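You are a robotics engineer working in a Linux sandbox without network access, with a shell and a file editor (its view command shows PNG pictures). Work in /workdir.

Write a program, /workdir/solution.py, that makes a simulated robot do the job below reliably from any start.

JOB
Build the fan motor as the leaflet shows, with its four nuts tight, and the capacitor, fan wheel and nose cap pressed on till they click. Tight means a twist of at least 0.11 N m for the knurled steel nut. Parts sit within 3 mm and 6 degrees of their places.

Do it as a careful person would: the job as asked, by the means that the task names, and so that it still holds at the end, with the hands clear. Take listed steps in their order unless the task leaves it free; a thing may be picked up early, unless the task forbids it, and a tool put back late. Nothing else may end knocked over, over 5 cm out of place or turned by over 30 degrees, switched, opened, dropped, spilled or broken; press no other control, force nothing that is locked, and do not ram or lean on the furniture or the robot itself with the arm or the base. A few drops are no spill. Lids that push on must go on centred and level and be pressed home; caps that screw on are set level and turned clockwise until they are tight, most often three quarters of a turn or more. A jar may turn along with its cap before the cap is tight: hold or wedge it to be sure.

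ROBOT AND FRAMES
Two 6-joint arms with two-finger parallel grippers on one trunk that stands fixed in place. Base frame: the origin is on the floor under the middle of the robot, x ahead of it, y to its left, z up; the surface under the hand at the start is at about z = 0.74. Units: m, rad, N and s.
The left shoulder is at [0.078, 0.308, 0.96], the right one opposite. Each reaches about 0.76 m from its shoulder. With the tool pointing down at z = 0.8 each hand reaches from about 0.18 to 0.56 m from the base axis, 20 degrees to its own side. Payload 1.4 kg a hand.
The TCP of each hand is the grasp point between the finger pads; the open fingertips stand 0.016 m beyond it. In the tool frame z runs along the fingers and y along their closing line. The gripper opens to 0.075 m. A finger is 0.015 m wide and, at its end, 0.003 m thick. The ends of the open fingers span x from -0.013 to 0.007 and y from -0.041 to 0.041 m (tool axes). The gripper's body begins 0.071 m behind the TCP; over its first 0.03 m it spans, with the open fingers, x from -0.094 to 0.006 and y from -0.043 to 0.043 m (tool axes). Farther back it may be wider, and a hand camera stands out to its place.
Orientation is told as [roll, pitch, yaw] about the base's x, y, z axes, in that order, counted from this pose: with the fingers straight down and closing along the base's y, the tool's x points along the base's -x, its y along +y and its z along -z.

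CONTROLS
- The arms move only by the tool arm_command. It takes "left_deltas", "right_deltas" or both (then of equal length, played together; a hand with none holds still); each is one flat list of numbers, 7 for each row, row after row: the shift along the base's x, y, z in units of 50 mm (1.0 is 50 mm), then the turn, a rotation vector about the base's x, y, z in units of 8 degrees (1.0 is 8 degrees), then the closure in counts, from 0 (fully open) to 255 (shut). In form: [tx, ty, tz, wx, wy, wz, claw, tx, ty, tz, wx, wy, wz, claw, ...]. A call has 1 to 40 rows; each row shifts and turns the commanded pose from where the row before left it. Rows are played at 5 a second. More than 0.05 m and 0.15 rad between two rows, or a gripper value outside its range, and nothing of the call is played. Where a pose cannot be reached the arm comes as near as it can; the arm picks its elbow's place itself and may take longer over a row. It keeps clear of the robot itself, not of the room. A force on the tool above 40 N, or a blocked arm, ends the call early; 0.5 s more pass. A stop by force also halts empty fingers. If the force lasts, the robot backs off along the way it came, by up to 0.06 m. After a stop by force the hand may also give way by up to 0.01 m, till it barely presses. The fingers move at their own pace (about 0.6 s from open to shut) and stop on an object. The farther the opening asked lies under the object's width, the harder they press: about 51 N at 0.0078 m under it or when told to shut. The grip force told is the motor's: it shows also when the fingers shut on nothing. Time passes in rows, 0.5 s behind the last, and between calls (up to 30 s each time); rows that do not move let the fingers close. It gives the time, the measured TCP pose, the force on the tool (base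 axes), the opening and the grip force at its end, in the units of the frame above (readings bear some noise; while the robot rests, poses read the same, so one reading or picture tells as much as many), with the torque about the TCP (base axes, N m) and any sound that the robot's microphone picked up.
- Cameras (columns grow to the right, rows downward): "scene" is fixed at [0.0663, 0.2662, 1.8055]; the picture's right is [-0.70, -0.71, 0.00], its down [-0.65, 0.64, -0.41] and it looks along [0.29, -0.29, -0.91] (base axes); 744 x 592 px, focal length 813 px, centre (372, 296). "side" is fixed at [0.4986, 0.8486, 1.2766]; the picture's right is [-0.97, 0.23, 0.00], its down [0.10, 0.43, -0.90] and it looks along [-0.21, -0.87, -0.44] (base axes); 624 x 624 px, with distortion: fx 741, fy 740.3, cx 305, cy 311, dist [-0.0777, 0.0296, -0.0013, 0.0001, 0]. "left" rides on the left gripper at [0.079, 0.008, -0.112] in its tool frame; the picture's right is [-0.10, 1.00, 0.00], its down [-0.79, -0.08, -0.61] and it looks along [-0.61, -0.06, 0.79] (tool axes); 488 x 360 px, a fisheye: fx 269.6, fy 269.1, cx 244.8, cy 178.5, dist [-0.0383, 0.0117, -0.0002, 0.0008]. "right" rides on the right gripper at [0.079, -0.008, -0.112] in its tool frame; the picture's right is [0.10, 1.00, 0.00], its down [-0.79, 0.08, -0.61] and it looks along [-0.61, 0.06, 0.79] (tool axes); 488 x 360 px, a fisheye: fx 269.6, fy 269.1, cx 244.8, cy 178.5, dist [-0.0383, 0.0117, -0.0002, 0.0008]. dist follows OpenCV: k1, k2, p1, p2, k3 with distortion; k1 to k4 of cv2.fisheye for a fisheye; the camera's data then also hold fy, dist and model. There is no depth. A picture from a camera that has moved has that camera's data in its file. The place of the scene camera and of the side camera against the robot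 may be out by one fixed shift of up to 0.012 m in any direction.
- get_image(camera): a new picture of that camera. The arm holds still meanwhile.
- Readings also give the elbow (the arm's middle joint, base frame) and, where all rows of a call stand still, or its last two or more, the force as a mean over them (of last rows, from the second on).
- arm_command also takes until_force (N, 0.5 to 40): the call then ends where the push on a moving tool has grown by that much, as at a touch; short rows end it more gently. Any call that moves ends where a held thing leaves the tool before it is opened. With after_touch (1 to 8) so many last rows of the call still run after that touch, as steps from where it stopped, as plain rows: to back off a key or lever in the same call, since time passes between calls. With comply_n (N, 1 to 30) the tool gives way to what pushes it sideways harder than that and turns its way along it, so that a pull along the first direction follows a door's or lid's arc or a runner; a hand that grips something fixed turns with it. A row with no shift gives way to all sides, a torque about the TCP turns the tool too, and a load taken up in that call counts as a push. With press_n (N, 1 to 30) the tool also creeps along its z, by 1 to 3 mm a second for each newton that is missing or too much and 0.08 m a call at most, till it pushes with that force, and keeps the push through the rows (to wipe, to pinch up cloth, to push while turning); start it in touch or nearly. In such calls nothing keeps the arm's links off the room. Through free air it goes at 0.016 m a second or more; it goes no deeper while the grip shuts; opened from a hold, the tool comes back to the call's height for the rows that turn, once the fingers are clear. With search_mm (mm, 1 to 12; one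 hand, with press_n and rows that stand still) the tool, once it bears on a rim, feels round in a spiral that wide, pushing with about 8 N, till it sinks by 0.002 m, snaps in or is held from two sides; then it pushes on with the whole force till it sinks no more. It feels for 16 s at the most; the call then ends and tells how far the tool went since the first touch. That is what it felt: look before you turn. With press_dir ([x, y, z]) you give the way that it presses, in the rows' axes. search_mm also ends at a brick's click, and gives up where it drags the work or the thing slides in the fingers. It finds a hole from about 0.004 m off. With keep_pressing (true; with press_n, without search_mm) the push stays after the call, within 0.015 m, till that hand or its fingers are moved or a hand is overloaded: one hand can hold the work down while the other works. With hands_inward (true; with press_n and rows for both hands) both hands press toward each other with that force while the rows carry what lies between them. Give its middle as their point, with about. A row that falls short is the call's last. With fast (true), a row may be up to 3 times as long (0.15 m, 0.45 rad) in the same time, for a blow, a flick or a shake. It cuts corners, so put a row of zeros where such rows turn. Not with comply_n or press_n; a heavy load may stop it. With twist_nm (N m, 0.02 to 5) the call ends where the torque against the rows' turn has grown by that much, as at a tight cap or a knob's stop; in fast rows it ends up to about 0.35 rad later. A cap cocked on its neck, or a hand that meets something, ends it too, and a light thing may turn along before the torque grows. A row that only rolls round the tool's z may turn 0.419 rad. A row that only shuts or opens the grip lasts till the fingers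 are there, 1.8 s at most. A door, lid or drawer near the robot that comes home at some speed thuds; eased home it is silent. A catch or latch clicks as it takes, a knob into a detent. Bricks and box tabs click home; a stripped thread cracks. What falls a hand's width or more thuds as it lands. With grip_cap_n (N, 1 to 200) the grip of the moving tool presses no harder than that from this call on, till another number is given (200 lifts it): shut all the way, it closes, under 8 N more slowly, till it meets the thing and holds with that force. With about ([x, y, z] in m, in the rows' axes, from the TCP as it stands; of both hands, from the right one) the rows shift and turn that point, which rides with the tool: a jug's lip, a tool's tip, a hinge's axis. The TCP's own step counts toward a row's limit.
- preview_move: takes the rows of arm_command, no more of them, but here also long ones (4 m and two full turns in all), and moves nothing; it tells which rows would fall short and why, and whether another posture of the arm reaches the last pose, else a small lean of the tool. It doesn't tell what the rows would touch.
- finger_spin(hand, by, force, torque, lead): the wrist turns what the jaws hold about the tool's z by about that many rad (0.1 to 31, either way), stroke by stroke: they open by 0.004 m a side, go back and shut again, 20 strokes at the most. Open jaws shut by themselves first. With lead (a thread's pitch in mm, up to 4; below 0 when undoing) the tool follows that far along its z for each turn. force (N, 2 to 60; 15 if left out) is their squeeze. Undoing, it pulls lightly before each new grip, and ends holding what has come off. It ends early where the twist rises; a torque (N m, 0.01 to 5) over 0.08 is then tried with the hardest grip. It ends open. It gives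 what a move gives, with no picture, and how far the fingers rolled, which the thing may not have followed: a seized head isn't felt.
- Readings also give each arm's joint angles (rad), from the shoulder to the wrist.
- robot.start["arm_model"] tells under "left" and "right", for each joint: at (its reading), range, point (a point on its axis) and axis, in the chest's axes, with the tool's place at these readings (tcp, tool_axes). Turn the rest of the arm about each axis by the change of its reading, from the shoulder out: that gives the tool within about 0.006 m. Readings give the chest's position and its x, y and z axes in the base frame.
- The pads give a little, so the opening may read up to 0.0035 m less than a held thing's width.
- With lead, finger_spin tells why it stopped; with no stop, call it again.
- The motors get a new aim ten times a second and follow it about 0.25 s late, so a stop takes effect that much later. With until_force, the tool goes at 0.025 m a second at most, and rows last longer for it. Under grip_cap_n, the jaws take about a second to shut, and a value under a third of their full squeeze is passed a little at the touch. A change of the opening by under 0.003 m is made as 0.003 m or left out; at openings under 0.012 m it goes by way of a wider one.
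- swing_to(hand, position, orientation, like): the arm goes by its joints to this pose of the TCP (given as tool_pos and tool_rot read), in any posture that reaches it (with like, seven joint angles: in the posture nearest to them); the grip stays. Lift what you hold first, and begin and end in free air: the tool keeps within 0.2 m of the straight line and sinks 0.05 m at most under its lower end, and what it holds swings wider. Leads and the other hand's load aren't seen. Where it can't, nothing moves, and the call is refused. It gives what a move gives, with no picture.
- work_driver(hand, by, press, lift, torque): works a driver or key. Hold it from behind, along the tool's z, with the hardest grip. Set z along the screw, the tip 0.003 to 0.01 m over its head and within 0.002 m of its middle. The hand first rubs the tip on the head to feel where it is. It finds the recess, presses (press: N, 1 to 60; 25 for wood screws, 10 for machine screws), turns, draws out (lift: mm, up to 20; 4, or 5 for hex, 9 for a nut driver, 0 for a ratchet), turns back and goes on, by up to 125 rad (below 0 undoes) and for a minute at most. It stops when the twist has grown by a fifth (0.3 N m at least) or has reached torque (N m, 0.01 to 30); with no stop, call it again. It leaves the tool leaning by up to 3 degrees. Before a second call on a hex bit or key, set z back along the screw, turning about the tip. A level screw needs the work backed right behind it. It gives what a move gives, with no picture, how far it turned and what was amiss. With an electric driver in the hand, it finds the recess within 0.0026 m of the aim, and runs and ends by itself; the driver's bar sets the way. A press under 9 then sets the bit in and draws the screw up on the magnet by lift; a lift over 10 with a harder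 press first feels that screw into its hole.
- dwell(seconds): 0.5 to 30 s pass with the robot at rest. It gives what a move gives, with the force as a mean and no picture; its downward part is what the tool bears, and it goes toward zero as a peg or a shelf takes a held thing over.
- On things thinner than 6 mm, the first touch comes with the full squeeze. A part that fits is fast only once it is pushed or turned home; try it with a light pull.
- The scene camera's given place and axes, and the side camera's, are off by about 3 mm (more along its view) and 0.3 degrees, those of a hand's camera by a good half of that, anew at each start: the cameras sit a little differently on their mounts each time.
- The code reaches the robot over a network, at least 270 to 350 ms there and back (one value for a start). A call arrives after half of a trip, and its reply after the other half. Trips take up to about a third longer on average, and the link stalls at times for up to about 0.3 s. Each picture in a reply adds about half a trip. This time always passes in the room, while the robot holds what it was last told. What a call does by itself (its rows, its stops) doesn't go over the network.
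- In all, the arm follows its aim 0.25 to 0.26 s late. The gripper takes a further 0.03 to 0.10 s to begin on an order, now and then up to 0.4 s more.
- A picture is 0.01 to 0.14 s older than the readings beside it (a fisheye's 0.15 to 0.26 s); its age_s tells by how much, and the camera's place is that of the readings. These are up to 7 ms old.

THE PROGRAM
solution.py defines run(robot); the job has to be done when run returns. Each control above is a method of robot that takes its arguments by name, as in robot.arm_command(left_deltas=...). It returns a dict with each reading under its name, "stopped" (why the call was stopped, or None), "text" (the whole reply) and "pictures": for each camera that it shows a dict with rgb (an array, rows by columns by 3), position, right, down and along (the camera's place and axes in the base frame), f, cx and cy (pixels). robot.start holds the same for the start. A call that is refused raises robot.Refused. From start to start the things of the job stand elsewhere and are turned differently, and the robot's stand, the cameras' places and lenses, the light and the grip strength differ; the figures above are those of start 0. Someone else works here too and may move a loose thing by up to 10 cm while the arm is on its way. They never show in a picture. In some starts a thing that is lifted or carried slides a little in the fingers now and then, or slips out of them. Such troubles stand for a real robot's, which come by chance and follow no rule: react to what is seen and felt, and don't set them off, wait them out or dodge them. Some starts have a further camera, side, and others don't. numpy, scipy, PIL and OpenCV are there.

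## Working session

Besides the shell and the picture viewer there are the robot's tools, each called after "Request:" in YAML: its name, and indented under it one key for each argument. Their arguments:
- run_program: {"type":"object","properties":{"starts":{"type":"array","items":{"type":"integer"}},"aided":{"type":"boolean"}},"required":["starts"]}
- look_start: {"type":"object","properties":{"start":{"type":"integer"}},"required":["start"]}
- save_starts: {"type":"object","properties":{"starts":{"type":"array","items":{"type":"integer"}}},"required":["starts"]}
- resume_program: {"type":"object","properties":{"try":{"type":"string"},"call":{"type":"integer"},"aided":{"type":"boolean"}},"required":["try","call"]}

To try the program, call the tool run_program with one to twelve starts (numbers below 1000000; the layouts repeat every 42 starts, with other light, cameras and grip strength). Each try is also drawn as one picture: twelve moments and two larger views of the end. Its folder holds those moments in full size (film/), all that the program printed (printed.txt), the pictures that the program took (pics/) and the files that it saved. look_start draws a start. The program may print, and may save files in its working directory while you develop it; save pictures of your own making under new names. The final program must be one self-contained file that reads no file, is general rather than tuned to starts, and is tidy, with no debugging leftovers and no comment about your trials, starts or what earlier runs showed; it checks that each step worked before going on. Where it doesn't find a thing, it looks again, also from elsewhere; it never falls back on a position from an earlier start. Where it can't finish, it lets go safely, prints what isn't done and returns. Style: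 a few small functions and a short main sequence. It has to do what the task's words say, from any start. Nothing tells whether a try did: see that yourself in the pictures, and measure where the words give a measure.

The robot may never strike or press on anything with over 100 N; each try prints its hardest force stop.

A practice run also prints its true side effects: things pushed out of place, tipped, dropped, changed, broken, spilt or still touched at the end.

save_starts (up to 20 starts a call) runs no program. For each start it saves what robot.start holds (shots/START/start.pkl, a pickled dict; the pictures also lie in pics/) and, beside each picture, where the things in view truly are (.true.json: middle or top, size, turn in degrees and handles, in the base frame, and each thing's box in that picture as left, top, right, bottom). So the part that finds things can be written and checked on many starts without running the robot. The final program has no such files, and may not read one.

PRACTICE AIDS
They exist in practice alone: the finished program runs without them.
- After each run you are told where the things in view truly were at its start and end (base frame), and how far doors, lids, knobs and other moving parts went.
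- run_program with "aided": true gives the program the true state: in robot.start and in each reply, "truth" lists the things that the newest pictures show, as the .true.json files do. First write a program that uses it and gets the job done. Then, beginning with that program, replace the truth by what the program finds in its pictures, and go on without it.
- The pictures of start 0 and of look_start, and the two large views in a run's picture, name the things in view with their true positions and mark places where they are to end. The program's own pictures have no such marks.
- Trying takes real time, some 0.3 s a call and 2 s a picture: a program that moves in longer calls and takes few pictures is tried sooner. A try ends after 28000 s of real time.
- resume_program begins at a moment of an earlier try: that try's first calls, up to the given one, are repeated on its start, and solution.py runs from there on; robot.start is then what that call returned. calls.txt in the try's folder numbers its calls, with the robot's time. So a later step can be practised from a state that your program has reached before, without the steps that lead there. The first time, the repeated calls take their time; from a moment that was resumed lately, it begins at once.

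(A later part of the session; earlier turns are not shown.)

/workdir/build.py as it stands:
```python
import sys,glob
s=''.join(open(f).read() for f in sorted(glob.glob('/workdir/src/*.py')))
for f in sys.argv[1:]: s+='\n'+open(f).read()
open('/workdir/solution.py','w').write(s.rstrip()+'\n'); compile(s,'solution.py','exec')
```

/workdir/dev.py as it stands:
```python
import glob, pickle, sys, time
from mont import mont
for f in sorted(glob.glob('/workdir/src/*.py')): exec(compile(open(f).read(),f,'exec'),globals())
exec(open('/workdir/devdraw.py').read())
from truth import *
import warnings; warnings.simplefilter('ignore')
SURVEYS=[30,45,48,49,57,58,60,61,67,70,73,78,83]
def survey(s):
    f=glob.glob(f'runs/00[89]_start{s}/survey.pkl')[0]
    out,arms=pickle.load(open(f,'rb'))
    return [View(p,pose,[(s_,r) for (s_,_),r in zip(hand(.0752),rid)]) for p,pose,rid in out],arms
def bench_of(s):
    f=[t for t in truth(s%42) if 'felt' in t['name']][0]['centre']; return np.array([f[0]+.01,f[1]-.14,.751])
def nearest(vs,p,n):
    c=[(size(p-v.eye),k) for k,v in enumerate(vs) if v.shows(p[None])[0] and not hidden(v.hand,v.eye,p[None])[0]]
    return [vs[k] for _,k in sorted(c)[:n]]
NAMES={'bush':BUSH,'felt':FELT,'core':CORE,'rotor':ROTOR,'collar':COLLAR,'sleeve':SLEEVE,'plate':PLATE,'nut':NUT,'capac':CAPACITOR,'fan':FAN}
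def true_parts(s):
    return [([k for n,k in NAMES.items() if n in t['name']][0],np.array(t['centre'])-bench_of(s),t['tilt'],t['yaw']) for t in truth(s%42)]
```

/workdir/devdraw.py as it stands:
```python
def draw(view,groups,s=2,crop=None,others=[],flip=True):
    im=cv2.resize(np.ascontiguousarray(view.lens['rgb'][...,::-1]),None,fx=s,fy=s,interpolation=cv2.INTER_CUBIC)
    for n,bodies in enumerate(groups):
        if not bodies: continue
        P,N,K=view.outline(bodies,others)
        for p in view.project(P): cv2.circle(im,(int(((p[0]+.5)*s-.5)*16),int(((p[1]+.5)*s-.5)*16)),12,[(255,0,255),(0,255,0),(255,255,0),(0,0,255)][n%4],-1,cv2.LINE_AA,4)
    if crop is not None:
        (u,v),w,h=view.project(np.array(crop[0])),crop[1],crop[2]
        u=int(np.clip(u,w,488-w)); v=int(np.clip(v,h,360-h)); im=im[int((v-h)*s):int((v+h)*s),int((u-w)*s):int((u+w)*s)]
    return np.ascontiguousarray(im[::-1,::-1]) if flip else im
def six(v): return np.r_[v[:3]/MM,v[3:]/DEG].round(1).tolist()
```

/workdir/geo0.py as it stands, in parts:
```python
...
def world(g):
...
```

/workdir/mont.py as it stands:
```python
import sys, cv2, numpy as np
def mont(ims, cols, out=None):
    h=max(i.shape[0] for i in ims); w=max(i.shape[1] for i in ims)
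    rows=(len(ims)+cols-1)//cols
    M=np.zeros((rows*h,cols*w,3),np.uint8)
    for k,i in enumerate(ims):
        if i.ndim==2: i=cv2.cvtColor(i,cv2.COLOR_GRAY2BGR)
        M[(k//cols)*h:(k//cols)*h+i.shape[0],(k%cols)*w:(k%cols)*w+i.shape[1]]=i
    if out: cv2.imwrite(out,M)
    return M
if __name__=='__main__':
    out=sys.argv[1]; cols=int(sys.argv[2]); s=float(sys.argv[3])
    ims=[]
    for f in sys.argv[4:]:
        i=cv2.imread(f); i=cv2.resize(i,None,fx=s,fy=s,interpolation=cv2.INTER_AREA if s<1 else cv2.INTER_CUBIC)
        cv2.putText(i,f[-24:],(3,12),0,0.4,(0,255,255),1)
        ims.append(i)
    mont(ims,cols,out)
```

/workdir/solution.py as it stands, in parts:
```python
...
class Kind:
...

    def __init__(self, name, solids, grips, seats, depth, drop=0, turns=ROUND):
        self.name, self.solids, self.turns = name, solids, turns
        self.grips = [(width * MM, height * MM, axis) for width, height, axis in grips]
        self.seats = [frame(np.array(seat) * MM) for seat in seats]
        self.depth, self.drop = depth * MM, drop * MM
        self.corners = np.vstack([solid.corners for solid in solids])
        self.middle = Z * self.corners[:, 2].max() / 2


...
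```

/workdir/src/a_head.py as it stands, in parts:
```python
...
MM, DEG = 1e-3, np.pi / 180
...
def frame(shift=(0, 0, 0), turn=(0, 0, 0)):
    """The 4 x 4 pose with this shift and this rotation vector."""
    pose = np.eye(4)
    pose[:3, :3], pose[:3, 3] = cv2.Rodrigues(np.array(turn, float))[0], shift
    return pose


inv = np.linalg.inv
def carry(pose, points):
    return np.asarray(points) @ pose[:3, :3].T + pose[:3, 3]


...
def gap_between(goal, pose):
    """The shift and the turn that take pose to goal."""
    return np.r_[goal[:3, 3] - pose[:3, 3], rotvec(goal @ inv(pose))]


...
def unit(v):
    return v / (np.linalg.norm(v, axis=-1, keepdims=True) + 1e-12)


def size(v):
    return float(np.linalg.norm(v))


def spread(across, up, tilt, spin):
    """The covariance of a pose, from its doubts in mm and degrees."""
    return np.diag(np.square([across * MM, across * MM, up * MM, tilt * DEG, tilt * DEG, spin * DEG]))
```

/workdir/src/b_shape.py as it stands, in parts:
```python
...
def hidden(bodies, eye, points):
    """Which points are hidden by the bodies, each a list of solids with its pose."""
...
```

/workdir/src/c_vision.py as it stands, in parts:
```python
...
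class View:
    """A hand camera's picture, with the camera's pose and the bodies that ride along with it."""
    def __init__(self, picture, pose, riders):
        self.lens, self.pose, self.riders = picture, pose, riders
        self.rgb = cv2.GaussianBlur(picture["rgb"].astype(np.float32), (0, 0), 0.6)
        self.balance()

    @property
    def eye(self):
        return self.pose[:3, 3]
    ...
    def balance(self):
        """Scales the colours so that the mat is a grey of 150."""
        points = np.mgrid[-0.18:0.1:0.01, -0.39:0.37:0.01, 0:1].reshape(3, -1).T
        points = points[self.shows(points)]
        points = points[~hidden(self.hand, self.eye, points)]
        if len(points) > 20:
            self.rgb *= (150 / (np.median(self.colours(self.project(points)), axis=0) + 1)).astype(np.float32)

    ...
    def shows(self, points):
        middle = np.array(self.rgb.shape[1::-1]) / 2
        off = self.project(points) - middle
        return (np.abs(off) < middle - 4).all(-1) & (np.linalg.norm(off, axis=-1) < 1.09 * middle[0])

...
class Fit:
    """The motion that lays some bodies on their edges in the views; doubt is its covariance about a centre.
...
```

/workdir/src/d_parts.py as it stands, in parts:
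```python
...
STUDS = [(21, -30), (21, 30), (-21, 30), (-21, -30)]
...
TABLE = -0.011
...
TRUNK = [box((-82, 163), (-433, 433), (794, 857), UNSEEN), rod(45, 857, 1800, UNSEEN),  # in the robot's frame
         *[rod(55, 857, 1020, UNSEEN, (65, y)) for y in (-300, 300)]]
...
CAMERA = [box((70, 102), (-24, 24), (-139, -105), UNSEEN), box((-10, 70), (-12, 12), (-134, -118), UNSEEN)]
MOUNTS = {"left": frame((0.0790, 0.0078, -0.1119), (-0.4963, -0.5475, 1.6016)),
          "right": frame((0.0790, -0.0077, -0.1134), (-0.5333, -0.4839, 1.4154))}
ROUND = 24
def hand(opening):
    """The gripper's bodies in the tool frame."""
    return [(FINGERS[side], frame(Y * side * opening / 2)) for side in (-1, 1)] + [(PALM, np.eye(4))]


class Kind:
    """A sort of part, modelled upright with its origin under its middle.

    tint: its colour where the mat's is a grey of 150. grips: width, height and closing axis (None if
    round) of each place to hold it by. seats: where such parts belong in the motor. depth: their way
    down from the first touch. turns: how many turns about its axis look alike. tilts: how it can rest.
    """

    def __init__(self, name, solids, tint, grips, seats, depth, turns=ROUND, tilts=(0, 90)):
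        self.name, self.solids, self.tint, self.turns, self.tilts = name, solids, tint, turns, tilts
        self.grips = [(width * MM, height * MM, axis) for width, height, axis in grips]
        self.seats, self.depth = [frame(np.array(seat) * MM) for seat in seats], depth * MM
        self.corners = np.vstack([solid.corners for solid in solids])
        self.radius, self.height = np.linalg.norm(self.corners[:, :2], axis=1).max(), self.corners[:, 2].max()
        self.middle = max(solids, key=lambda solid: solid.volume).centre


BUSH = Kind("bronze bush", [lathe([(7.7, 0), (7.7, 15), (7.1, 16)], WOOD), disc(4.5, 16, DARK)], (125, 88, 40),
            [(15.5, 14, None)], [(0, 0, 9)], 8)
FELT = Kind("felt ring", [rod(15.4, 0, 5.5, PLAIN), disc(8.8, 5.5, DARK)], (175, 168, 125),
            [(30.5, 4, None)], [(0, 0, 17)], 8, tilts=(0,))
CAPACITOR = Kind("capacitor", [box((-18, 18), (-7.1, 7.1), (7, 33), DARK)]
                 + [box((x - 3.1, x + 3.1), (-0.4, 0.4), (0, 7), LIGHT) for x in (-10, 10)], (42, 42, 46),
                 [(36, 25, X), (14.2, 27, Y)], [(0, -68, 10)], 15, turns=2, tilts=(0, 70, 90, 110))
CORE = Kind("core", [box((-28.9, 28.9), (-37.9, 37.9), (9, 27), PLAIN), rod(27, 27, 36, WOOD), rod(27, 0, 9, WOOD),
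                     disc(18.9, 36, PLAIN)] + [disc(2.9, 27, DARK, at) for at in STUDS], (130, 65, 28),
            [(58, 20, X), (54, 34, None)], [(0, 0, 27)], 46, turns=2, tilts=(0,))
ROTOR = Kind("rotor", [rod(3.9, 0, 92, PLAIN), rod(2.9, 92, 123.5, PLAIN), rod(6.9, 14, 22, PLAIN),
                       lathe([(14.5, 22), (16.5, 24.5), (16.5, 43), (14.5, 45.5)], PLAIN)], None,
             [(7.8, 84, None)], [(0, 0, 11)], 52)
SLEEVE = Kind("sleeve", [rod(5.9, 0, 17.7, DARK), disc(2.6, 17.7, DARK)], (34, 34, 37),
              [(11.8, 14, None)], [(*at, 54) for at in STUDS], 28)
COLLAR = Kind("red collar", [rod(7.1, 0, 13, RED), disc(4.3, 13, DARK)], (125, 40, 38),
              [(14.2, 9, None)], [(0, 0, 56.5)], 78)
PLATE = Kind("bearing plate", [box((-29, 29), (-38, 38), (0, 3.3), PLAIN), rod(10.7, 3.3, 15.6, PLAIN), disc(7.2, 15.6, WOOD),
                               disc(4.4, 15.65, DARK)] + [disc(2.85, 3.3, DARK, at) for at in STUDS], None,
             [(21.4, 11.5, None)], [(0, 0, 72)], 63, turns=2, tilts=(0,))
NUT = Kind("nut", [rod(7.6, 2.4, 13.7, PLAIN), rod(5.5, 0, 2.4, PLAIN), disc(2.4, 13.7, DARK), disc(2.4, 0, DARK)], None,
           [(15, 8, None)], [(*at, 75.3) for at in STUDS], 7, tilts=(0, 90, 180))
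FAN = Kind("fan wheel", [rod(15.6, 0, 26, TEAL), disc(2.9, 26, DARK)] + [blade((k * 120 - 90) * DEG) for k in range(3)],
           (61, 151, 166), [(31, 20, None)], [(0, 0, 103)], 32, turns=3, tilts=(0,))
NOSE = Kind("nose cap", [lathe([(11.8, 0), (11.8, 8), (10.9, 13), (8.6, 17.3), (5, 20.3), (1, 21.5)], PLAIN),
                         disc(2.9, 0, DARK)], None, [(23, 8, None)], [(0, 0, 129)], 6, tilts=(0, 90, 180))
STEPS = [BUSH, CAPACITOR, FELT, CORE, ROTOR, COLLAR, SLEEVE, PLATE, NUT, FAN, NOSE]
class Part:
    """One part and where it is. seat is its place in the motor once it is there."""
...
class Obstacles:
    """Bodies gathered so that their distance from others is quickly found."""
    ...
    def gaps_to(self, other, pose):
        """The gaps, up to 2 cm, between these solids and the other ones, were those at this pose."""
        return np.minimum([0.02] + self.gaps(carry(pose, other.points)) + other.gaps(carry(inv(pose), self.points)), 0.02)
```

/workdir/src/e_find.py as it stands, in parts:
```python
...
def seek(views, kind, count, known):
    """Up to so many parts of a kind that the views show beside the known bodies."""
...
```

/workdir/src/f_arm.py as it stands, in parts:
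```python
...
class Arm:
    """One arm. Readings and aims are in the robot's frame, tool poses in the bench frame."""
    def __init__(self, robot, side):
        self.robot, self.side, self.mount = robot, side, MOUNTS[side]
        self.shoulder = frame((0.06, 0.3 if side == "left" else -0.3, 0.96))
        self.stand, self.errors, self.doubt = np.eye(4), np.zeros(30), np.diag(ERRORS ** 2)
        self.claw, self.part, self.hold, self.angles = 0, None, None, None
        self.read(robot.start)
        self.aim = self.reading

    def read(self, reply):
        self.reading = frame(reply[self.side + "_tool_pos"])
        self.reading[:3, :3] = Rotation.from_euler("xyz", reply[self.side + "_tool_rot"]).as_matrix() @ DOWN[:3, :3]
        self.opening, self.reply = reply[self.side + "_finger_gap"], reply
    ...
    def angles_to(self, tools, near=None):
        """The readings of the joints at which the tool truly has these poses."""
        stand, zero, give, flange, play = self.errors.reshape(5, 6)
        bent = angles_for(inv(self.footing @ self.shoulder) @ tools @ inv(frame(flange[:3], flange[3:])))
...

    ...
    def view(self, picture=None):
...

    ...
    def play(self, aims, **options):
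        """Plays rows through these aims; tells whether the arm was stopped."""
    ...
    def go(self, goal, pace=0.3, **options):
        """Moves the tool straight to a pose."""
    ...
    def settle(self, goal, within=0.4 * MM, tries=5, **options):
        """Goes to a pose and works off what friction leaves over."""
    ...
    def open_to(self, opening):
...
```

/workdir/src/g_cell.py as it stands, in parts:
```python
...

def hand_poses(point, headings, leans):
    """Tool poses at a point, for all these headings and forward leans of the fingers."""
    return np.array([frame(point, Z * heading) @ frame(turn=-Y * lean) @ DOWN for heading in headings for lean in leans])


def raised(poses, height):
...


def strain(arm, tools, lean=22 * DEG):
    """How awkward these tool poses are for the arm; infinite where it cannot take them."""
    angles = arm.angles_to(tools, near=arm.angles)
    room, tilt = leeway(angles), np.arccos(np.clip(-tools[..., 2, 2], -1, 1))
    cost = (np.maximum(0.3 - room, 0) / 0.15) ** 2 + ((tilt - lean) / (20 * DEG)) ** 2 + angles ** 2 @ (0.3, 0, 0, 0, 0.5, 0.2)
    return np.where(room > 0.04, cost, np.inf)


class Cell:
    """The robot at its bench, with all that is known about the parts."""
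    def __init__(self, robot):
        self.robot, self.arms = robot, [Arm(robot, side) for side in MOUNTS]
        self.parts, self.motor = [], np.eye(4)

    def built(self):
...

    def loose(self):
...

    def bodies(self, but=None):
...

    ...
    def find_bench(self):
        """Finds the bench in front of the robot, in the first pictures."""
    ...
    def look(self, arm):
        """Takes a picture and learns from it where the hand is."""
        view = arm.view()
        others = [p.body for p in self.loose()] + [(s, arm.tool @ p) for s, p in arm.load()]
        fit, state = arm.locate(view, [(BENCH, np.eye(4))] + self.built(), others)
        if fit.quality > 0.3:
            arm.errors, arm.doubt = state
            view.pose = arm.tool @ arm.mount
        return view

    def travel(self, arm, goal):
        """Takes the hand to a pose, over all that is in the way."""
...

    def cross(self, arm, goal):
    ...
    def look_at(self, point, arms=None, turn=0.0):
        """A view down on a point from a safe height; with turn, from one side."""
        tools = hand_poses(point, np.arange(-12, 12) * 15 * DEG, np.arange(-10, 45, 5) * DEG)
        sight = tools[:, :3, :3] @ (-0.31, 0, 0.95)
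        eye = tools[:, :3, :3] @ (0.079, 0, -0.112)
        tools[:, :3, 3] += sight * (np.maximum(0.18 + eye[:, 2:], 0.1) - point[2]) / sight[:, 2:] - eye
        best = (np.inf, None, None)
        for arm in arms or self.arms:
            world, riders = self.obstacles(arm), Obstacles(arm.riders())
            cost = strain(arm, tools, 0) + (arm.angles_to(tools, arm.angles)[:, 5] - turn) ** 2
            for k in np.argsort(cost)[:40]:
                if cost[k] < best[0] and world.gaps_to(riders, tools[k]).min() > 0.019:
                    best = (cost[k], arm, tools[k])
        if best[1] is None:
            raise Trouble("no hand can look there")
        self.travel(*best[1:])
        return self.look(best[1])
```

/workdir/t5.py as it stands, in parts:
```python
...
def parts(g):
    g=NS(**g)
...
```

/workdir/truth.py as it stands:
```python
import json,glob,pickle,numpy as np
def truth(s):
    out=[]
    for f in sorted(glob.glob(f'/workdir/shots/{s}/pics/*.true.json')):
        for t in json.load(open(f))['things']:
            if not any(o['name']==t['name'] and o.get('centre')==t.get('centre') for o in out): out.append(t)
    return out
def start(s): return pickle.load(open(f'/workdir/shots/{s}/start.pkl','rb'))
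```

```bash
cd /workdir && head -c 900 runs/009_start45/calls.txt; echo; tail -n 2 runs/009_start45/calls.txt | cut -c1-200; ls runs/009_start45 runs/009_start45/film | head -30; cat > t19.py <<'E'
exec(open('dev.py').read())
ims=[]
for s in SURVEYS[:6]:
    vs,arms=survey(s)
    for side,V in (('left',vs[:5]),('right',vs[7:])):
        W=[]
        for v in V:
            w=View.__new__(View); w.lens,w.rgb,w.pose,w.riders=v.lens,v.rgb,MOUNTS[side],[]; W.append(w)
        H=hand(.0752); c=MOUNTS[side][:3,3]
        f=Fit(W,H,spread(1.5,1.5,.2,.2),c); print(s,side,'%.2f'%f.quality,f.count,six(f.step),'tip',(carry(f.motion,Z*.01)*1000).round(1),[ (carry(Fit([w],H,spread(1.5,1.5,.2,.2),c).motion,Z*.01)*1000).round(1).tolist() for w in W[:2]])
        if s==45: ims.append(draw(W[1],[[(a,f.motion@b) for a,b in H]],4,(np.array([0,0,-.01]),115,75)))
mont(ims,2,'v/a.png')
E
python3 t19.py
```

```text
1 15.3 s arm_command
2 18.1 s arm_command
3 18.4 s get_image
4 21.2 s arm_command
5 21.5 s get_image
6 24.1 s arm_command
7 24.4 s get_image
8 27.0 s arm_command
9 27.4 s get_image
10 30.0 s arm_command
11 30.3 s get_image
12 33.0 s arm_command
13 33.3 s get_image
14 38.9 s arm_command
15 43.4 s arm_command
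16 43.7 s get_image
17 46.5 s arm_command
18 46.8 s get_image
19 49.7 s arm_command
20 50.0 s get_image
21 52.8 s arm_command
22 53.1 s get_image
23 55.6 s arm_command
24 55.9 s get_image
25 58.4 s arm_command
26 58.8 s get_image

25 58.4 s arm_command
26 58.8 s get_image
runs/009_start45:
calls.txt
film
film.png
pics
printed.txt
solution.py
survey.pkl

runs/009_start45/film:
00_0s.png
01_15s.png
02_21s.png
03_21s.png
04_27s.png
05_33s.png
06_39s.png
07_47s.png
08_53s.png
09_53s.png
10_58s.png
11_59s.png
30 left 0.45 1355 [-1.1, -1.1, 1.6, 0.1, 0.0, -0.0] tip [-1.  -1.2 11.6] [[-1.0, -1.2, 11.3], [-1.0, -1.3, 11.5]]
30 right 0.40 1405 [1.9, -1.6, -4.2, 0.1, 0.1, 0.1] tip [ 2.1 -1.8  6. ] [[2.0, -1.8, 6.4], [2.0, -1.8, 6.2]]
45 left 0.39 1390 [0.6, -0.1, -1.9, 0.1, 0.0, -0.1] tip [ 0.7 -0.2  8.2] [[0.6, -0.2, 8.5], [0.6, -0.2, 8.3]]
45 right 0.40 1365 [-1.1, 0.0, -0.9, 0.0, -0.0, 0.0] tip [-1.2 -0.   9.1] [[-1.2, -0.0, 9.2], [-1.1, -0.0, 9.0]]
48 left 0.41 1375 [-0.2, -0.2, 0.7, 0.1, 0.1, -0.1] tip [-0.1 -0.4 10.8] [[-0.1, -0.4, 11.1], [-0.0, -0.3, 10.5]]
48 right 0.38 1375 [0.4, 0.4, -0.8, 0.0, -0.1, -0.0] tip [0.3 0.4 9.1] [[0.3, 0.3, 9.1], [0.3, 0.4, 9.2]]
49 left 0.42 1395 [0.4, -0.9, -2.0, -0.1, -0.0, 0.1] tip [ 0.3 -0.8  8. ] [[0.3, -0.8, 8.0], [0.3, -0.9, 8.3]]
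49 right 0.41 1375 [-0.7, -0.2, -2.3, 0.0, -0.0, -0.0] tip [-0.8 -0.2  7.6] [[-0.8, -0.2, 7.6], [-0.8, -0.2, 7.8]]
57 left 0.43 1370 [-0.5, -0.3, 0.1, 0.1, 0.0, -0.1] tip [-0.4 -0.4 10.2] [[-0.5, -0.4, 10.1], [-0.4, -0.4, 10.0]]
57 right 0.41 1345 [-2.1, 0.6, 1.3, 0.1, 0.0, -0.0] tip [-2.1  0.5 11.4] [[-2.0, 0.5, 10.9], [-2.1, 0.5, 11.2]]
58 left 0.40 1395 [0.7, -2.4, -2.4, 0.1, -0.0, 0.0] tip [ 0.6 -2.7  7.6] [[0.6, -2.7, 7.6], [0.5, -2.7, 8.0]]
58 right 0.40 1375 [0.1, -0.3, -2.0, 0.1, 0.1, 0.0] tip [ 0.2 -0.4  8.1] [[0.1, -0.4, 8.3], [0.2, -0.4, 8.2]]
```

View /workdir/v/a.png

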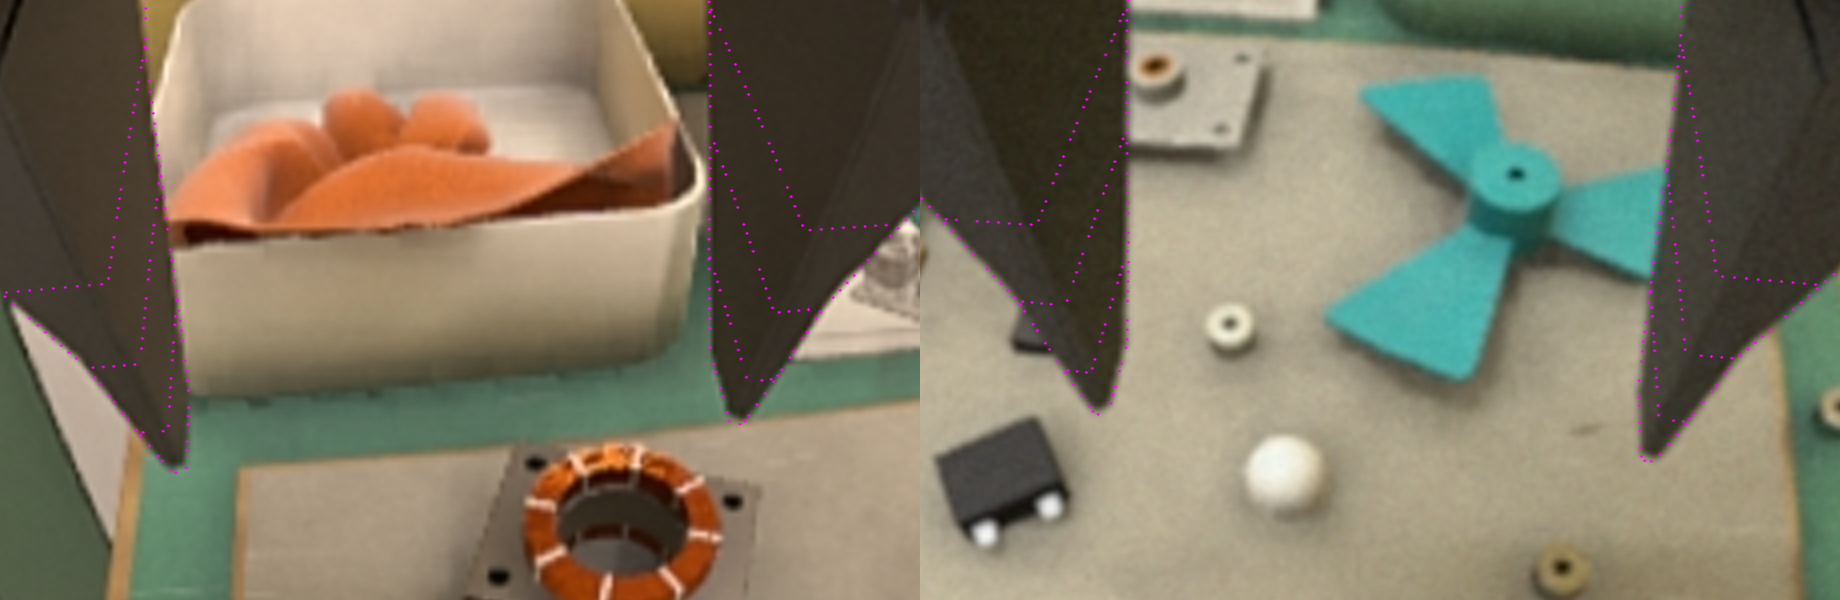

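```bash
cd /workdir && python3 - <<'E'
s=open('src/f_arm.py').read()
s=s.replace('''        self.read(robot.start)
        self.aim = self.reading
''','''        self.read(robot.start)
        self.aim = self.reading
        fingers = Fit([View(robot.start["pictures"][side], self.mount, [])], hand(self.opening), spread(1.5, 1.5, 0.2, 0.2),
                      self.mount[:3, 3])
        self.mount = inv(fingers.motion) @ self.mount
''')
open('src/f_arm.py','w').write(s)
s=open('src/c_vision.py').read()
s=s.replace('''        self.balance()

    @property
    def eye''','''        if riders:
            self.balance()

    @property
    def eye''')
open('src/c_vision.py','w').write(s)
E
cat > t19.py <<'E'
exec(open('dev.py').read())
class R: pass
for s in SURVEYS[:6]:
    r=R(); r.start=start(s)
    for side in MOUNTS:
        a=Arm(r,side); print(s,side,(carry(MOUNTS[side]@inv(a.mount),Z*.01)*1000).round(1))
E
python3 t19.py
```

```text
30 left [-0.7 -1.2 10.8]
30 right [ 2.2 -1.9  6. ]
45 left [ 0.8 -0.2  8.1]
45 right [-1.  -0.1  8.8]
48 left [ 0.2 -0.3 10.4]
48 right [0.5 0.4 8.9]
49 left [ 0.6 -0.8  7.6]
49 right [-0.5 -0.2  7.2]
57 left [-0.3 -0.4  9.9]
57 right [-1.9  0.4 10.8]
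58 left [ 0.8 -2.7  7.6]
58 right [ 0.4 -0.4  7.9]
```

```bash
cd /workdir && python3 - <<'E'
s=open('src/g_cell.py').read()
s=s.replace('''    return np.where(room > 0.04, cost, np.inf)
''','''    lowest = (tools[..., 2, :] @ EXTREMES.T).min(-1)
    return np.where((room > 0.04) & (lowest > TABLE), cost, np.inf)
''').replace('''def hand_poses(''','''EXTREMES = np.array([(0.102, y, -0.105, 1) for y in (-0.024, 0.024)] + [(-0.094, 0, -0.051, 1)])


def hand_poses(''',1)
s=s.replace("self.parts, self.motor = [], np.eye(4)","self.parts, self.motor, self.views = [], np.eye(4), []")
s=s.replace('''            view.pose = arm.tool @ arm.mount
        return view
''','''            view.pose = arm.tool @ arm.mount
        return view
''')
s+='''    def survey(self, turn):
        """Looks over the whole bench for all parts that are not yet in the motor."""
        rows = zip((0.32, 0.17, 0.02, -0.13, -0.28, -0.43), itertools.cycle([(-0.15, 0.03), (0.03, -0.15)]))
        self.views = [self.look_at(np.array([x, y, 0]), turn=turn) for y, xs in rows for x in xs]
        self.parts = [p for p in self.parts if p.seat is not None]
        for kind in PLATE, FELT, FAN, CORE, BUSH, COLLAR, SLEEVE, CAPACITOR, ROTOR, NUT, NOSE:
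            count = len(kind.seats) - sum(p.kind is kind for p in self.parts)
            if count:
                self.parts += seek(self.views, kind, count, self.bodies() + [(TRUNK, self.arms[0].footing)])


'''
open('src/g_cell.py','w').write(s.replace("        return self.look(best[1])\n\n\n","        return self.look(best[1])\n\n"))
E
cat > src/h_plan.py <<'E'
# ---------------------------------------------------------------- choosing a grasp

LEANS = np.arange(-35, 56, 5) * DEG
TIPS = np.array([(0.007, 0, 0.016), (-0.0055, 0, 0.016)])
PINCH = np.array([-0.001, 0, 0.009])
SPARE = 0.012  # how much wider than a part the fingers open


def spun(pose, turns):
    """The poses that look like this one."""
    return np.array([pose @ frame(turn=Z * k * 2 * np.pi / turns) for k in range(turns)])


def grasps(kind, pose):
    """The tool poses that grip a part, each with the width between the fingers."""
    found = []
    for width, height, axis in kind.grips:
        if axis is None and abs(pose[2, 2]) > 0.8:
            axes = spun(pose, ROUND)[:, :3, 1]
        else:
            axes = np.outer((1, -1), unit(np.cross(pose[:3, 2], Z)) if axis is None else pose[:3, :3] @ axis)
        for across, lean in itertools.product(axes[np.abs(axes[:, 2]) < 0.3], LEANS):
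            tool, back = np.eye(4), unit(np.cross(Z, across))
            tool[:3, :3] = np.c_[back, across, np.cross(back, across)] @ frame(turn=-Y * lean)[:3, :3]
            rise = (tool[2, :3] @ (PINCH - TIPS).T).max() - 0.0055
            tool[:3, 3] = carry(pose, Z * height) - tool[:3, :3] @ PINCH + Z * rise
            found.append((tool, width))
    return np.array([tool for tool, _ in found]).reshape(-1, 4, 4), [width for _, width in found]


def crowding(world, bodies, poses):
    """A cost that grows as the bodies, at these poses, come near to things; infinite where they touch."""
    gaps = np.concatenate([world.gaps_to(bodies, pose) for pose in poses])
    return np.inf if gaps.min() < 0.3 * MM else 3 * np.exp(-gaps / (1.5 * MM)).sum() / len(poses)


def strains(arm, kind, pose, goals):
    """The grasps of a part, the tool's poses at the goals, and how awkward each pair of them is."""
    picks, widths = grasps(kind, pose)
    places = goals[:, None] @ inv(pose) @ picks
    cost = strain(arm, picks) + strain(arm, raised(picks, 0.03)) + strain(arm, places)
    return picks, widths, places, cost + strain(arm, raised(places, kind.depth + 0.01))


class Move:
    """The best way to take a part to one of some goals, which have their own extra costs."""

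    def __init__(self, cell, part, goals, extras=0):
        self.cost, kind = np.inf, part.kind
        for arm in cell.arms:
            picks, widths, places, costs = strains(arm, kind, part.pose, goals)
            costs = costs + np.reshape(extras, (-1, 1))
            worlds = [Obstacles(cell.bodies(but) + [(TRUNK, arm.footing)]) for but in (None, part)]
            hands = {width: Obstacles(hand(width + SPARE) + [(CAMERA, np.eye(4))]) for width in widths}
            memory = {}

            def near(stage, tool, width):
                key = (stage, width, (tool * 1e4).round().astype(int).tobytes())
                if key not in memory:
                    memory[key] = crowding(worlds[stage], hands[width], [tool, raised(tool, 0.015)])
                return memory[key]

            for g, k in zip(*np.unravel_index(np.argsort(costs, axis=None), costs.shape)):
                if costs[g, k] >= self.cost:
                    break
                cost = costs[g, k] + near(0, picks[k], widths[k])
                if cost < self.cost and (cost := cost + near(1, places[g, k], widths[k])) < self.cost:
                    self.cost, self.arm, self.width, self.goal = cost, arm, widths[k], g
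                    self.hold = inv(picks[k]) @ part.pose


E
cat > devrun.py <<'E'
import pickle, time, os
T0=time.time()
class Spy:
    def __init__(s,r,n=0): s._r=r; s.n=n; s.start=r.start; s.Refused=r.Refused; s.t=0
    def __getattr__(s,name):
        f=getattr(s._r,name)
        def g(**k):
            s.n+=1; out=f(**k); s.t=out.get('time',s.t); return out
        return g
KINDS={k.name:k for k in STEPS}
def save(cell,name):
    st=dict(n=cell.robot.n,motor=cell.motor,parts=[(p.kind.name,p.pose,p.seat) for p in cell.parts],
        arms=[{k:(cell.parts.index(v) if k=='part' and v else v) for k,v in a.__dict__.items() if k not in('robot','reply')} for a in cell.arms],
        views=[(v.lens,v.pose,[p for _,p in v.riders]) for v in cell.views])
    pickle.dump(st,open(f'ck_{name}.pkl','wb')); print('CHECKPOINT',name,'call',cell.robot.n,'t',cell.robot.t,'real',round(time.time()-T0))
def load(robot,path,cls=None):
    st=pickle.load(open(path,'rb')); cls=cls or Cell; cell=cls.__new__(cls); cell.robot=Spy(robot,st['n']); cell.motor=st['motor']; cell.parts=[]
    for n,pose,seat in st['parts']: p=Part(KINDS[n],pose); p.seat=seat; cell.parts.append(p)
    cell.arms=[]
    for d in st['arms']:
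        a=Arm.__new__(Arm); a.__dict__.update(d); a.robot=cell.robot; a.reply={}
        if a.part is not None: a.part=cell.parts[a.part]
        cell.arms.append(a)
    cell.views=[View(p,pose,[(s_,r) for (s_,_),r in zip(hand(.0752),rid)]) for p,pose,rid in st['views']]
    return cell
def tool_txt(arm,T):
    z=T[:3,2]; y=T[:3,1]
    return '%s head %d lean %d q %s'%(arm.side,np.arctan2(-y[0],y[1])/DEG,np.arctan2(-T[2,0],-T[2,2])/DEG,arm.angles_to(T).round(1).tolist())
E
cat > x1.py <<'E'
def run(robot):
    cell=Cell(Spy(robot)); cell.find_bench(); cell.survey(0); save(cell,'survey')
    for p in cell.parts: print(p.kind.name,(p.pose[:3,3]*1000).round(1),round(np.arccos(p.pose[2,2])/DEG),round(p.q,2))
E
python3 build.py devdraw.py devrun.py x1.py
```

```text
(no output)
```

Request:
run_program:
  starts: [0]

```text
start 0: the program ran to its end; ended at 59 s after 26 calls; force stops 0; side effects: none; picture: runs/010_start0/film.png
truly, at the start (base frame, m): bronze bush middle [0.39, 0.113, 0.759], turned -14.0 degrees; oil felt ring middle [0.429, 0.13, 0.762], turned -90.0 degrees; wound motor core middle [0.461, 0.219, 0.769], turned -161.0 degrees; motor rotor middle [0.268, 0.05, 0.813], turned -2.0 degrees; red shaft collar middle [0.534, 0.065, 0.757], turned -142.0 degrees; black stud sleeve middle [0.376, 0.287, 0.76], turned 177.0 degrees; black stud sleeve middle [0.388, 0.188, 0.76], turned 121.0 degrees; black stud sleeve middle [0.528, 0.22, 0.76], turned -109.0 degrees; black stud sleeve middle [0.345, -0.114, 0.76], turned 4.0 degrees; bearing plate middle [0.499, -0.18, 0.769], turned -90.0 degrees; knurled steel nut middle [0.439, -0.163, 0.758], turned -180.0 degrees; knurled steel nut middle [0.338, -0.192, 0.758], turned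 -153.0 degrees; knurled steel nut middle [0.339, -0.277, 0.758], turned -167.0 degrees; knurled steel nut middle [0.345, -0.323, 0.758], turned 122.0 degrees; black run capacitor middle [0.262, -0.001, 0.758], turned -169.0 degrees; teal fan wheel middle [0.455, -0.332, 0.77], turned 81.0 degrees
truly, at the end (base frame, m): bronze bush middle [0.39, 0.113, 0.759], turned -14.0 degrees; oil felt ring middle [0.429, 0.13, 0.762], turned -90.0 degrees; wound motor core middle [0.461, 0.219, 0.769], turned -161.0 degrees; motor rotor middle [0.268, 0.05, 0.813], turned -2.0 degrees; red shaft collar middle [0.534, 0.065, 0.757], turned -142.0 degrees; black stud sleeve middle [0.376, 0.287, 0.76], turned 177.0 degrees; black stud sleeve middle [0.388, 0.188, 0.76], turned 121.0 degrees; black stud sleeve middle [0.528, 0.22, 0.76], turned -109.0 degrees; black stud sleeve middle [0.345, -0.114, 0.76], turned 4.0 degrees; bearing plate middle [0.499, -0.18, 0.769], turned -90.0 degrees; knurled steel nut middle [0.439, -0.163, 0.758], turned -180.0 degrees; knurled steel nut middle [0.338, -0.192, 0.758], turned -153.0 degrees; knurled steel nut middle [0.339, -0.277, 0.758], turned -167.0 degrees; knurled steel nut middle [0.345, -0.323, 0.758], turned 122.0 degrees; black run capacitor middle [0.262, -0.001, 0.758], turned -169.0 degrees; teal fan wheel middle [0.455, -0.332, 0.77], turned 81.0 degrees
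CHECKPOINT survey call 26 t 58.3 real 95
bearing plate [  59.7 -169.8   10.2] 1 0.59
felt ring [ -9.8 139.8   7.4] 1 0.67
fan wheel [  15.1 -326.9    4.2] 5 0.58
core [ 21.9 228.7  -0.4] 0 0.64
bronze bush [-48.8 122.7  -0. ] 0 0.64
red collar [95.  75.   0.3] 0 0.62
sleeve [-50.8 197.8  -0. ] 0 0.66
sleeve [-9.38e+01 -1.04e+02 -1.00e-01] 0 0.61
sleeve [-6.280e+01  2.965e+02 -1.000e-01] 0 0.59
sleeve [8.850e+01 2.298e+02 2.000e-01] 0 0.54
capacitor [-178.9   -8.2    7.7] 92 0.67
rotor [-1.707e+02  6.050e+01 -1.000e-01] 0 0.53
nut [-100.4 -266.2   -0.3] 0 0.61
nut [   0.  -153.1   -0. ] 0 0.58
nut [-101.3 -182.    -0.2] 0 0.57
nut [-9.45e+01 -3.12e+02 -3.00e-01] 0 0.56
nose cap [-135.7 -393.1    0. ] 0 0.44
```

```bash
cd /workdir && sed -i 's/^import pickle, time, os/import pickle, time, os\nnp.set_printoptions(suppress=True,linewidth=200)/' devrun.py && echo "exec(open('/workdir/devrun.py').read())" >> dev.py && cat > t20.py <<'E'
exec(open('dev.py').read())
class R: start=None; Refused=Exception
cell=load(R,'runs/010_start0/ck_survey.pkl')
for kind in STEPS:
    for seat in kind.seats:
        part=[p for p in cell.loose() if p.kind is kind][0]; t=time.time()
        goals=spun(seat,kind.turns); m=Move(cell,part,goals)
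        if m.cost<np.inf: print(kind.name,'%.1f'%m.cost,m.width,tool_txt(m.arm,part.pose@inv(m.hold)),'->',tool_txt(m.arm,goals[m.goal]@inv(m.hold)),'%.1fs'%(time.time()-t))
        else: print(kind.name,'none','%.1fs'%(time.time()-t))
        part.seat=seat
E
python3 t20.py
```

```text
bronze bush 4.8 0.0155 left head -29 lean 29 q [-0.5, 0.4, 0.7, -0.1, -0.0, -0.0] -> left head -45 lean 29 q [-0.7, 0.7, 0.2, 0.1, -0.1, 0.1] 19.2s
capacitor none 0.1s
felt ring 6.6 0.0305 left head -135 lean -29 q [-0.8, 0.7, 0.3, 0.4, 0.5, 1.6] -> left head 44 lean -29 q [-0.4, 1.3, -0.8, 1.2, -0.5, -1.2] 27.4s
core 1.1 0.058 left head 18 lean 20 q [-0.2, 0.6, 0.3, 0.3, 0.2, -0.5] -> left head -90 lean 20 q [-0.7, 0.8, -0.2, 0.7, -0.3, 0.9] 0.7s
rotor 1.2 0.0078 left head -60 lean 19 q [-0.9, 0.1, 0.6, 0.4, -0.1, 0.1] -> left head -44 lean 20 q [-0.7, 0.7, -0.2, 0.7, -0.1, 0.1] 0.7s
red collar none 9.8s
sleeve 1.1 0.011800000000000001 left head -14 lean 20 q [-0.3, 0.4, 0.7, 0.1, -0.0, -0.1] -> left head -60 lean 20 q [-0.7, 0.9, -0.4, 0.7, -0.2, 0.3] 1.5s
sleeve 1.3 0.011800000000000001 right head 30 lean 19 q [0.6, 0.4, 0.7, 0.1, -0.1, 0.1] -> right head 59 lean 19 q [0.7, 0.9, -0.4, 0.7, 0.1, -0.4] 4.9s
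sleeve 0.8 0.011800000000000001 left head 0 lean 24 q [-0.0, 0.2, 0.9, -0.1, -0.0, -0.1] -> left head -45 lean 25 q [-0.7, 0.5, 0.2, 0.4, -0.1, 0.1] 1.0s
sleeve 2.5 0.011800000000000001 left head -74 lean 19 q [-0.1, 0.8, -0.1, 0.7, -0.4, 1.1] -> left head -120 lean 19 q [-0.7, 0.9, -0.5, 1.0, -0.4, 1.3] 3.2s
bearing plate 0.9 0.0214 right head 29 lean 19 q [0.3, 0.7, 0.1, 0.4, 0.1, -0.3] -> right head 29 lean 20 q [0.7, 0.7, -0.1, 0.6, -0.1, 0.1] 0.9s
nut 1.4 0.015 right head 14 lean 20 q [0.1, 0.2, 1.0, 0.0, 0.0, -0.2] -> right head 44 lean 19 q [0.6, 0.7, -0.2, 0.6, 0.0, -0.2] 2.5s
nut 1.6 0.015 right head 15 lean 19 q [0.4, 0.6, 0.4, 0.2, -0.1, 0.1] -> right head 74 lean 19 q [0.7, 0.9, -0.5, 0.9, 0.2, -0.6] 2.1s
nut 1.7 0.015 right head 29 lean 25 q [0.4, 0.2, 1.0, -0.1, 0.0, -0.1] -> right head 30 lean 25 q [0.8, 0.6, -0.0, 0.5, -0.1, 0.2] 2.8s
nut 1.1 0.015 right head 0 lean 19 q [-0.1, 0.2, 0.9, 0.0, -0.0, -0.1] -> right head 45 lean 19 q [0.7, 0.6, 0.1, 0.6, 0.0, -0.1] 1.7s
fan wheel 0.7 0.031 right head -9 lean 19 q [-0.1, 0.5, 0.4, 0.2, 0.0, 0.0] -> right head 59 lean 21 q [0.7, 0.6, -0.2, 0.8, 0.1, -0.4] 0.7s
nose cap 1.4 0.023 right head -45 lean 19 q [-0.4, 0.2, 1.0, 0.0, -0.2, 0.4] -> right head 44 lean 19 q [0.7, 0.6, -0.3, 0.8, 0.0, -0.1] 1.3s
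```

```bash
cd /workdir && python3 - <<'E'
s=open('src/d_parts.py').read()
s=s.replace("down from the first touch. turns: how many turns about its axis look alike. tilts: how it can rest.","down from the first touch. drop: how far above its seat one is let go. turns: how many turns about\n    its axis look alike. tilts: how it can rest.")
s=s.replace("seats, depth, turns=ROUND","seats, depth, drop=0, turns=ROUND").replace("self.seats, self.depth = [frame(np.array(seat) * MM) for seat in seats], depth * MM","self.seats, self.depth, self.drop = [frame(np.array(seat) * MM) for seat in seats], depth * MM, drop * MM")
s=s.replace("[(0, 0, 9)], 8)","[(0, 0, 9)], 8, 2)").replace("[(0, 0, 17)], 8,","[(0, 0, 17)], 8, 3,").replace("[(0, 0, 27)], 46,","[(0, 0, 27)], 46, 1,").replace("[(0, 0, 11)], 52)","[(0, 0, 11)], 52, 1)").replace("in STUDS], 28)","in STUDS], 28, 2)").replace("56.5)], 78)","56.5)], 78, 5)").replace("72)], 63,","72)], 63, 1,")
open('src/d_parts.py','w').write(s)
s=open('src/h_plan.py').read()
s=s.replace("SPARE = 0.012  # how much wider than a part the fingers open","SPARE = (0.012, 0.006)  # how much wider than a part the fingers open to take it and to let it go")
s=s.replace("hands = {width: Obstacles(hand(width + SPARE) + [(CAMERA, np.eye(4))]) for width in widths}","hands = {width: [Obstacles(hand(width + spare) + [(CAMERA, np.eye(4))]) for spare in SPARE] for width in set(widths)}")
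s=s.replace("hands[width], [tool","hands[width][stage], [tool")
open('src/h_plan.py','w').write(s)
E
sed -i 's/goals=spun(seat,kind.turns)/goals=spun(raised(seat,kind.drop),kind.turns)/' t20.py; python3 t20.py | cut -c1-170 | head -7
cat > src/i_work.py <<'E'
# ---------------------------------------------------------------- taking and setting down

def refit(cell, views, part, doubt):
    """Corrects the pose of a loose part; gives how well it fits."""
    fit = Fit(views, [part.body], doubt, part.middle, cell.bodies(but=part))
    log('refit',part.kind.name,'q %.2f n %d'%(fit.quality,fit.count),six(fit.step))
    if fit.quality > 0.3:
        part.pose = fit.motion @ part.pose
    return fit.quality


def grip(arm, opening):
    arm.open_to(opening)
    arm.play([arm.aim])


def pick(cell, part, move):
    arm, kind = move.arm, part.kind
    top = carry(part.pose, kind.corners)[:, 2].max()
    grasp = part.pose @ inv(move.hold)
    over = max(0.03, top + 0.03 - grasp[2, 3])
    arm.open_to(move.width + 2 * SPARE[0])
    cell.travel(arm, raised(grasp, over))
    views, first = nearest(cell.views, part.middle, 3), part.pose
    views.append(cell.look(arm))
    refit(cell, views, part, spread(2, 0.3, 1, 3))
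    arm.open_to(move.width + SPARE[0])
    arm.settle(raised(part.pose @ inv(move.hold), 0.012), MM)
    views.append(cell.look(arm))
    refit(cell, views, part, spread(1, 0.3, 1, 2))
    arm.settle(part.pose @ inv(move.hold))
    views.append(cell.look(arm))
    refit(cell, views, part, spread(1, 0.3, 1, 2))
    grip(arm, 0)
    log('gap %.1f force %.1f'%(arm.opening*1000,arm.reply[arm.side+'_grip_force']))
    view = cell.look(arm)
    refit(cell, [view], part, spread(1, 0.3, 1, 2))
    arm.part, arm.hold = part, inv(arm.tool) @ part.pose
    log('hold off plan',six(gap_between(arm.hold,move.hold)))
    arm.go(raised(arm.tool, 0.03))
    watch(cell, arm)


def watch(cell, arm):
    """Looks where the hand is and how the part lies in it."""
    view = cell.look(arm)
    part = arm.part
    part.pose = arm.tool @ arm.hold
    refit(cell, [view], part, spread(0.5, 0.5, 1, 1))
    arm.hold = inv(arm.tool) @ part.pose
    SHOTS.append(draw(view,[[part.body],cell.built()],3,(part.middle,60,60),[]))


E
cat >> devrun.py <<'E'
SHOTS=[]
def log(*a): print(*a)
def nearest(vs,p,n):
    c=[(size(p-v.eye),k) for k,v in enumerate(vs) if v.shows(p[None])[0] and not hidden(v.hand,v.eye,p[None])[0]]
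    return [vs[k] for _,k in sorted(c)[:n]]
def dump(name='shots.png',cols=5):
    if not SHOTS: return
    h=max(i.shape[0] for i in SHOTS); w=max(i.shape[1] for i in SHOTS); M=np.zeros(((len(SHOTS)+cols-1)//cols*h,cols*w,3),np.uint8)
    for k,i in enumerate(SHOTS): M[k//cols*h:k//cols*h+i.shape[0],k%cols*w:k%cols*w+i.shape[1]]=i
    cv2.imwrite(name,M)
def chatty():
    loc=Arm.locate; go=Arm.go
    def locate(self,*a,**k):
        fit,st=loc(self,*a,**k); print('   look q %.2f n %d'%(fit.quality,fit.count),six(fit.step)); return fit,st
    def go2(self,goal,*a,**k):
        r=go(self,goal,*a,**k); print('   go miss',six(gap_between(goal,self.tool)),'lag',six(gap_between(self.aim,self.reading))[:3],'F',self.reply[self.side+'_force'],self.reply['stopped'] or ''); return r
    Arm.locate=locate; Arm.go=go2
E
cat > x2.py <<'E'
def run(robot):
    cell=load(robot,'/workdir/runs/010_start0/ck_survey.pkl'); chatty()
    try:
        kind=BUSH; part=[p for p in cell.loose() if p.kind is kind][0]; seat=kind.seats[0]
        goals=spun(raised(seat,kind.drop),kind.turns); m=Move(cell,part,goals); arm=m.arm
        pick(cell,part,m); goal=spun(seat,kind.turns)[m.goal]
        cell.travel(arm,raised(goal@inv(arm.hold),kind.depth+.012)); watch(cell,arm)
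        for h in (kind.depth+.003,kind.depth+.003,kind.depth-.002,kind.drop):
            print('h',h); arm.settle(raised(goal@inv(arm.hold),h),tries=8); watch(cell,arm); print('part off',six(gap_between(part.pose,goal)))
        grip(arm,m.width+SPARE[1]); arm.part=None; part.seat=goal
        arm.go(raised(arm.tool,.03)); v=cell.look(arm); SHOTS.append(draw(v,[cell.built()],3,(part.middle,60,60),[]))
        save(cell,'bush')
    finally: dump()
E
python3 build.py devdraw.py devrun.py x2.py
```

```text
bronze bush 1.9 0.0155 left head -29 lean 20 q [-0.5, 0.5, 0.5, 0.2, -0.0, -0.0] -> left head -45 lean 19 q [-0.7, 0.8, -0.1, 0.5, -0.1, 0.1] 6.9s
capacitor none 0.0s
felt ring 4.6 0.0305 left head -135 lean -29 q [-0.8, 0.7, 0.3, 0.4, 0.5, 1.6] -> left head 44 lean -29 q [-0.4, 1.3, -0.8, 1.2, -0.5, -1.2] 24.0s
core 1.1 0.058 left head 18 lean 20 q [-0.2, 0.6, 0.3, 0.3, 0.2, -0.5] -> left head -90 lean 20 q [-0.7, 0.8, -0.2, 0.7, -0.3, 0.9] 0.5s
rotor 1.2 0.0078 left head -60 lean 19 q [-0.9, 0.1, 0.6, 0.4, -0.1, 0.1] -> left head -44 lean 20 q [-0.7, 0.7, -0.2, 0.7, -0.1, 0.1] 0.6s
red collar 1.6 0.014199999999999999 left head -30 lean 20 q [-0.5, 1.0, -0.3, 0.5, -0.1, 0.0] -> left head -45 lean 19 q [-0.7, 0.7, -0.2, 0.6, -0.1, 0.1] 2.7s
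sleeve 1.1 0.011800000000000001 left head -14 lean 20 q [-0.3, 0.4, 0.7, 0.1, -0.0, -0.1] -> left head -60 lean 20 q [-0.7, 0.9, -0.4, 0.7, -0.2, 0.3] 1.5s
```

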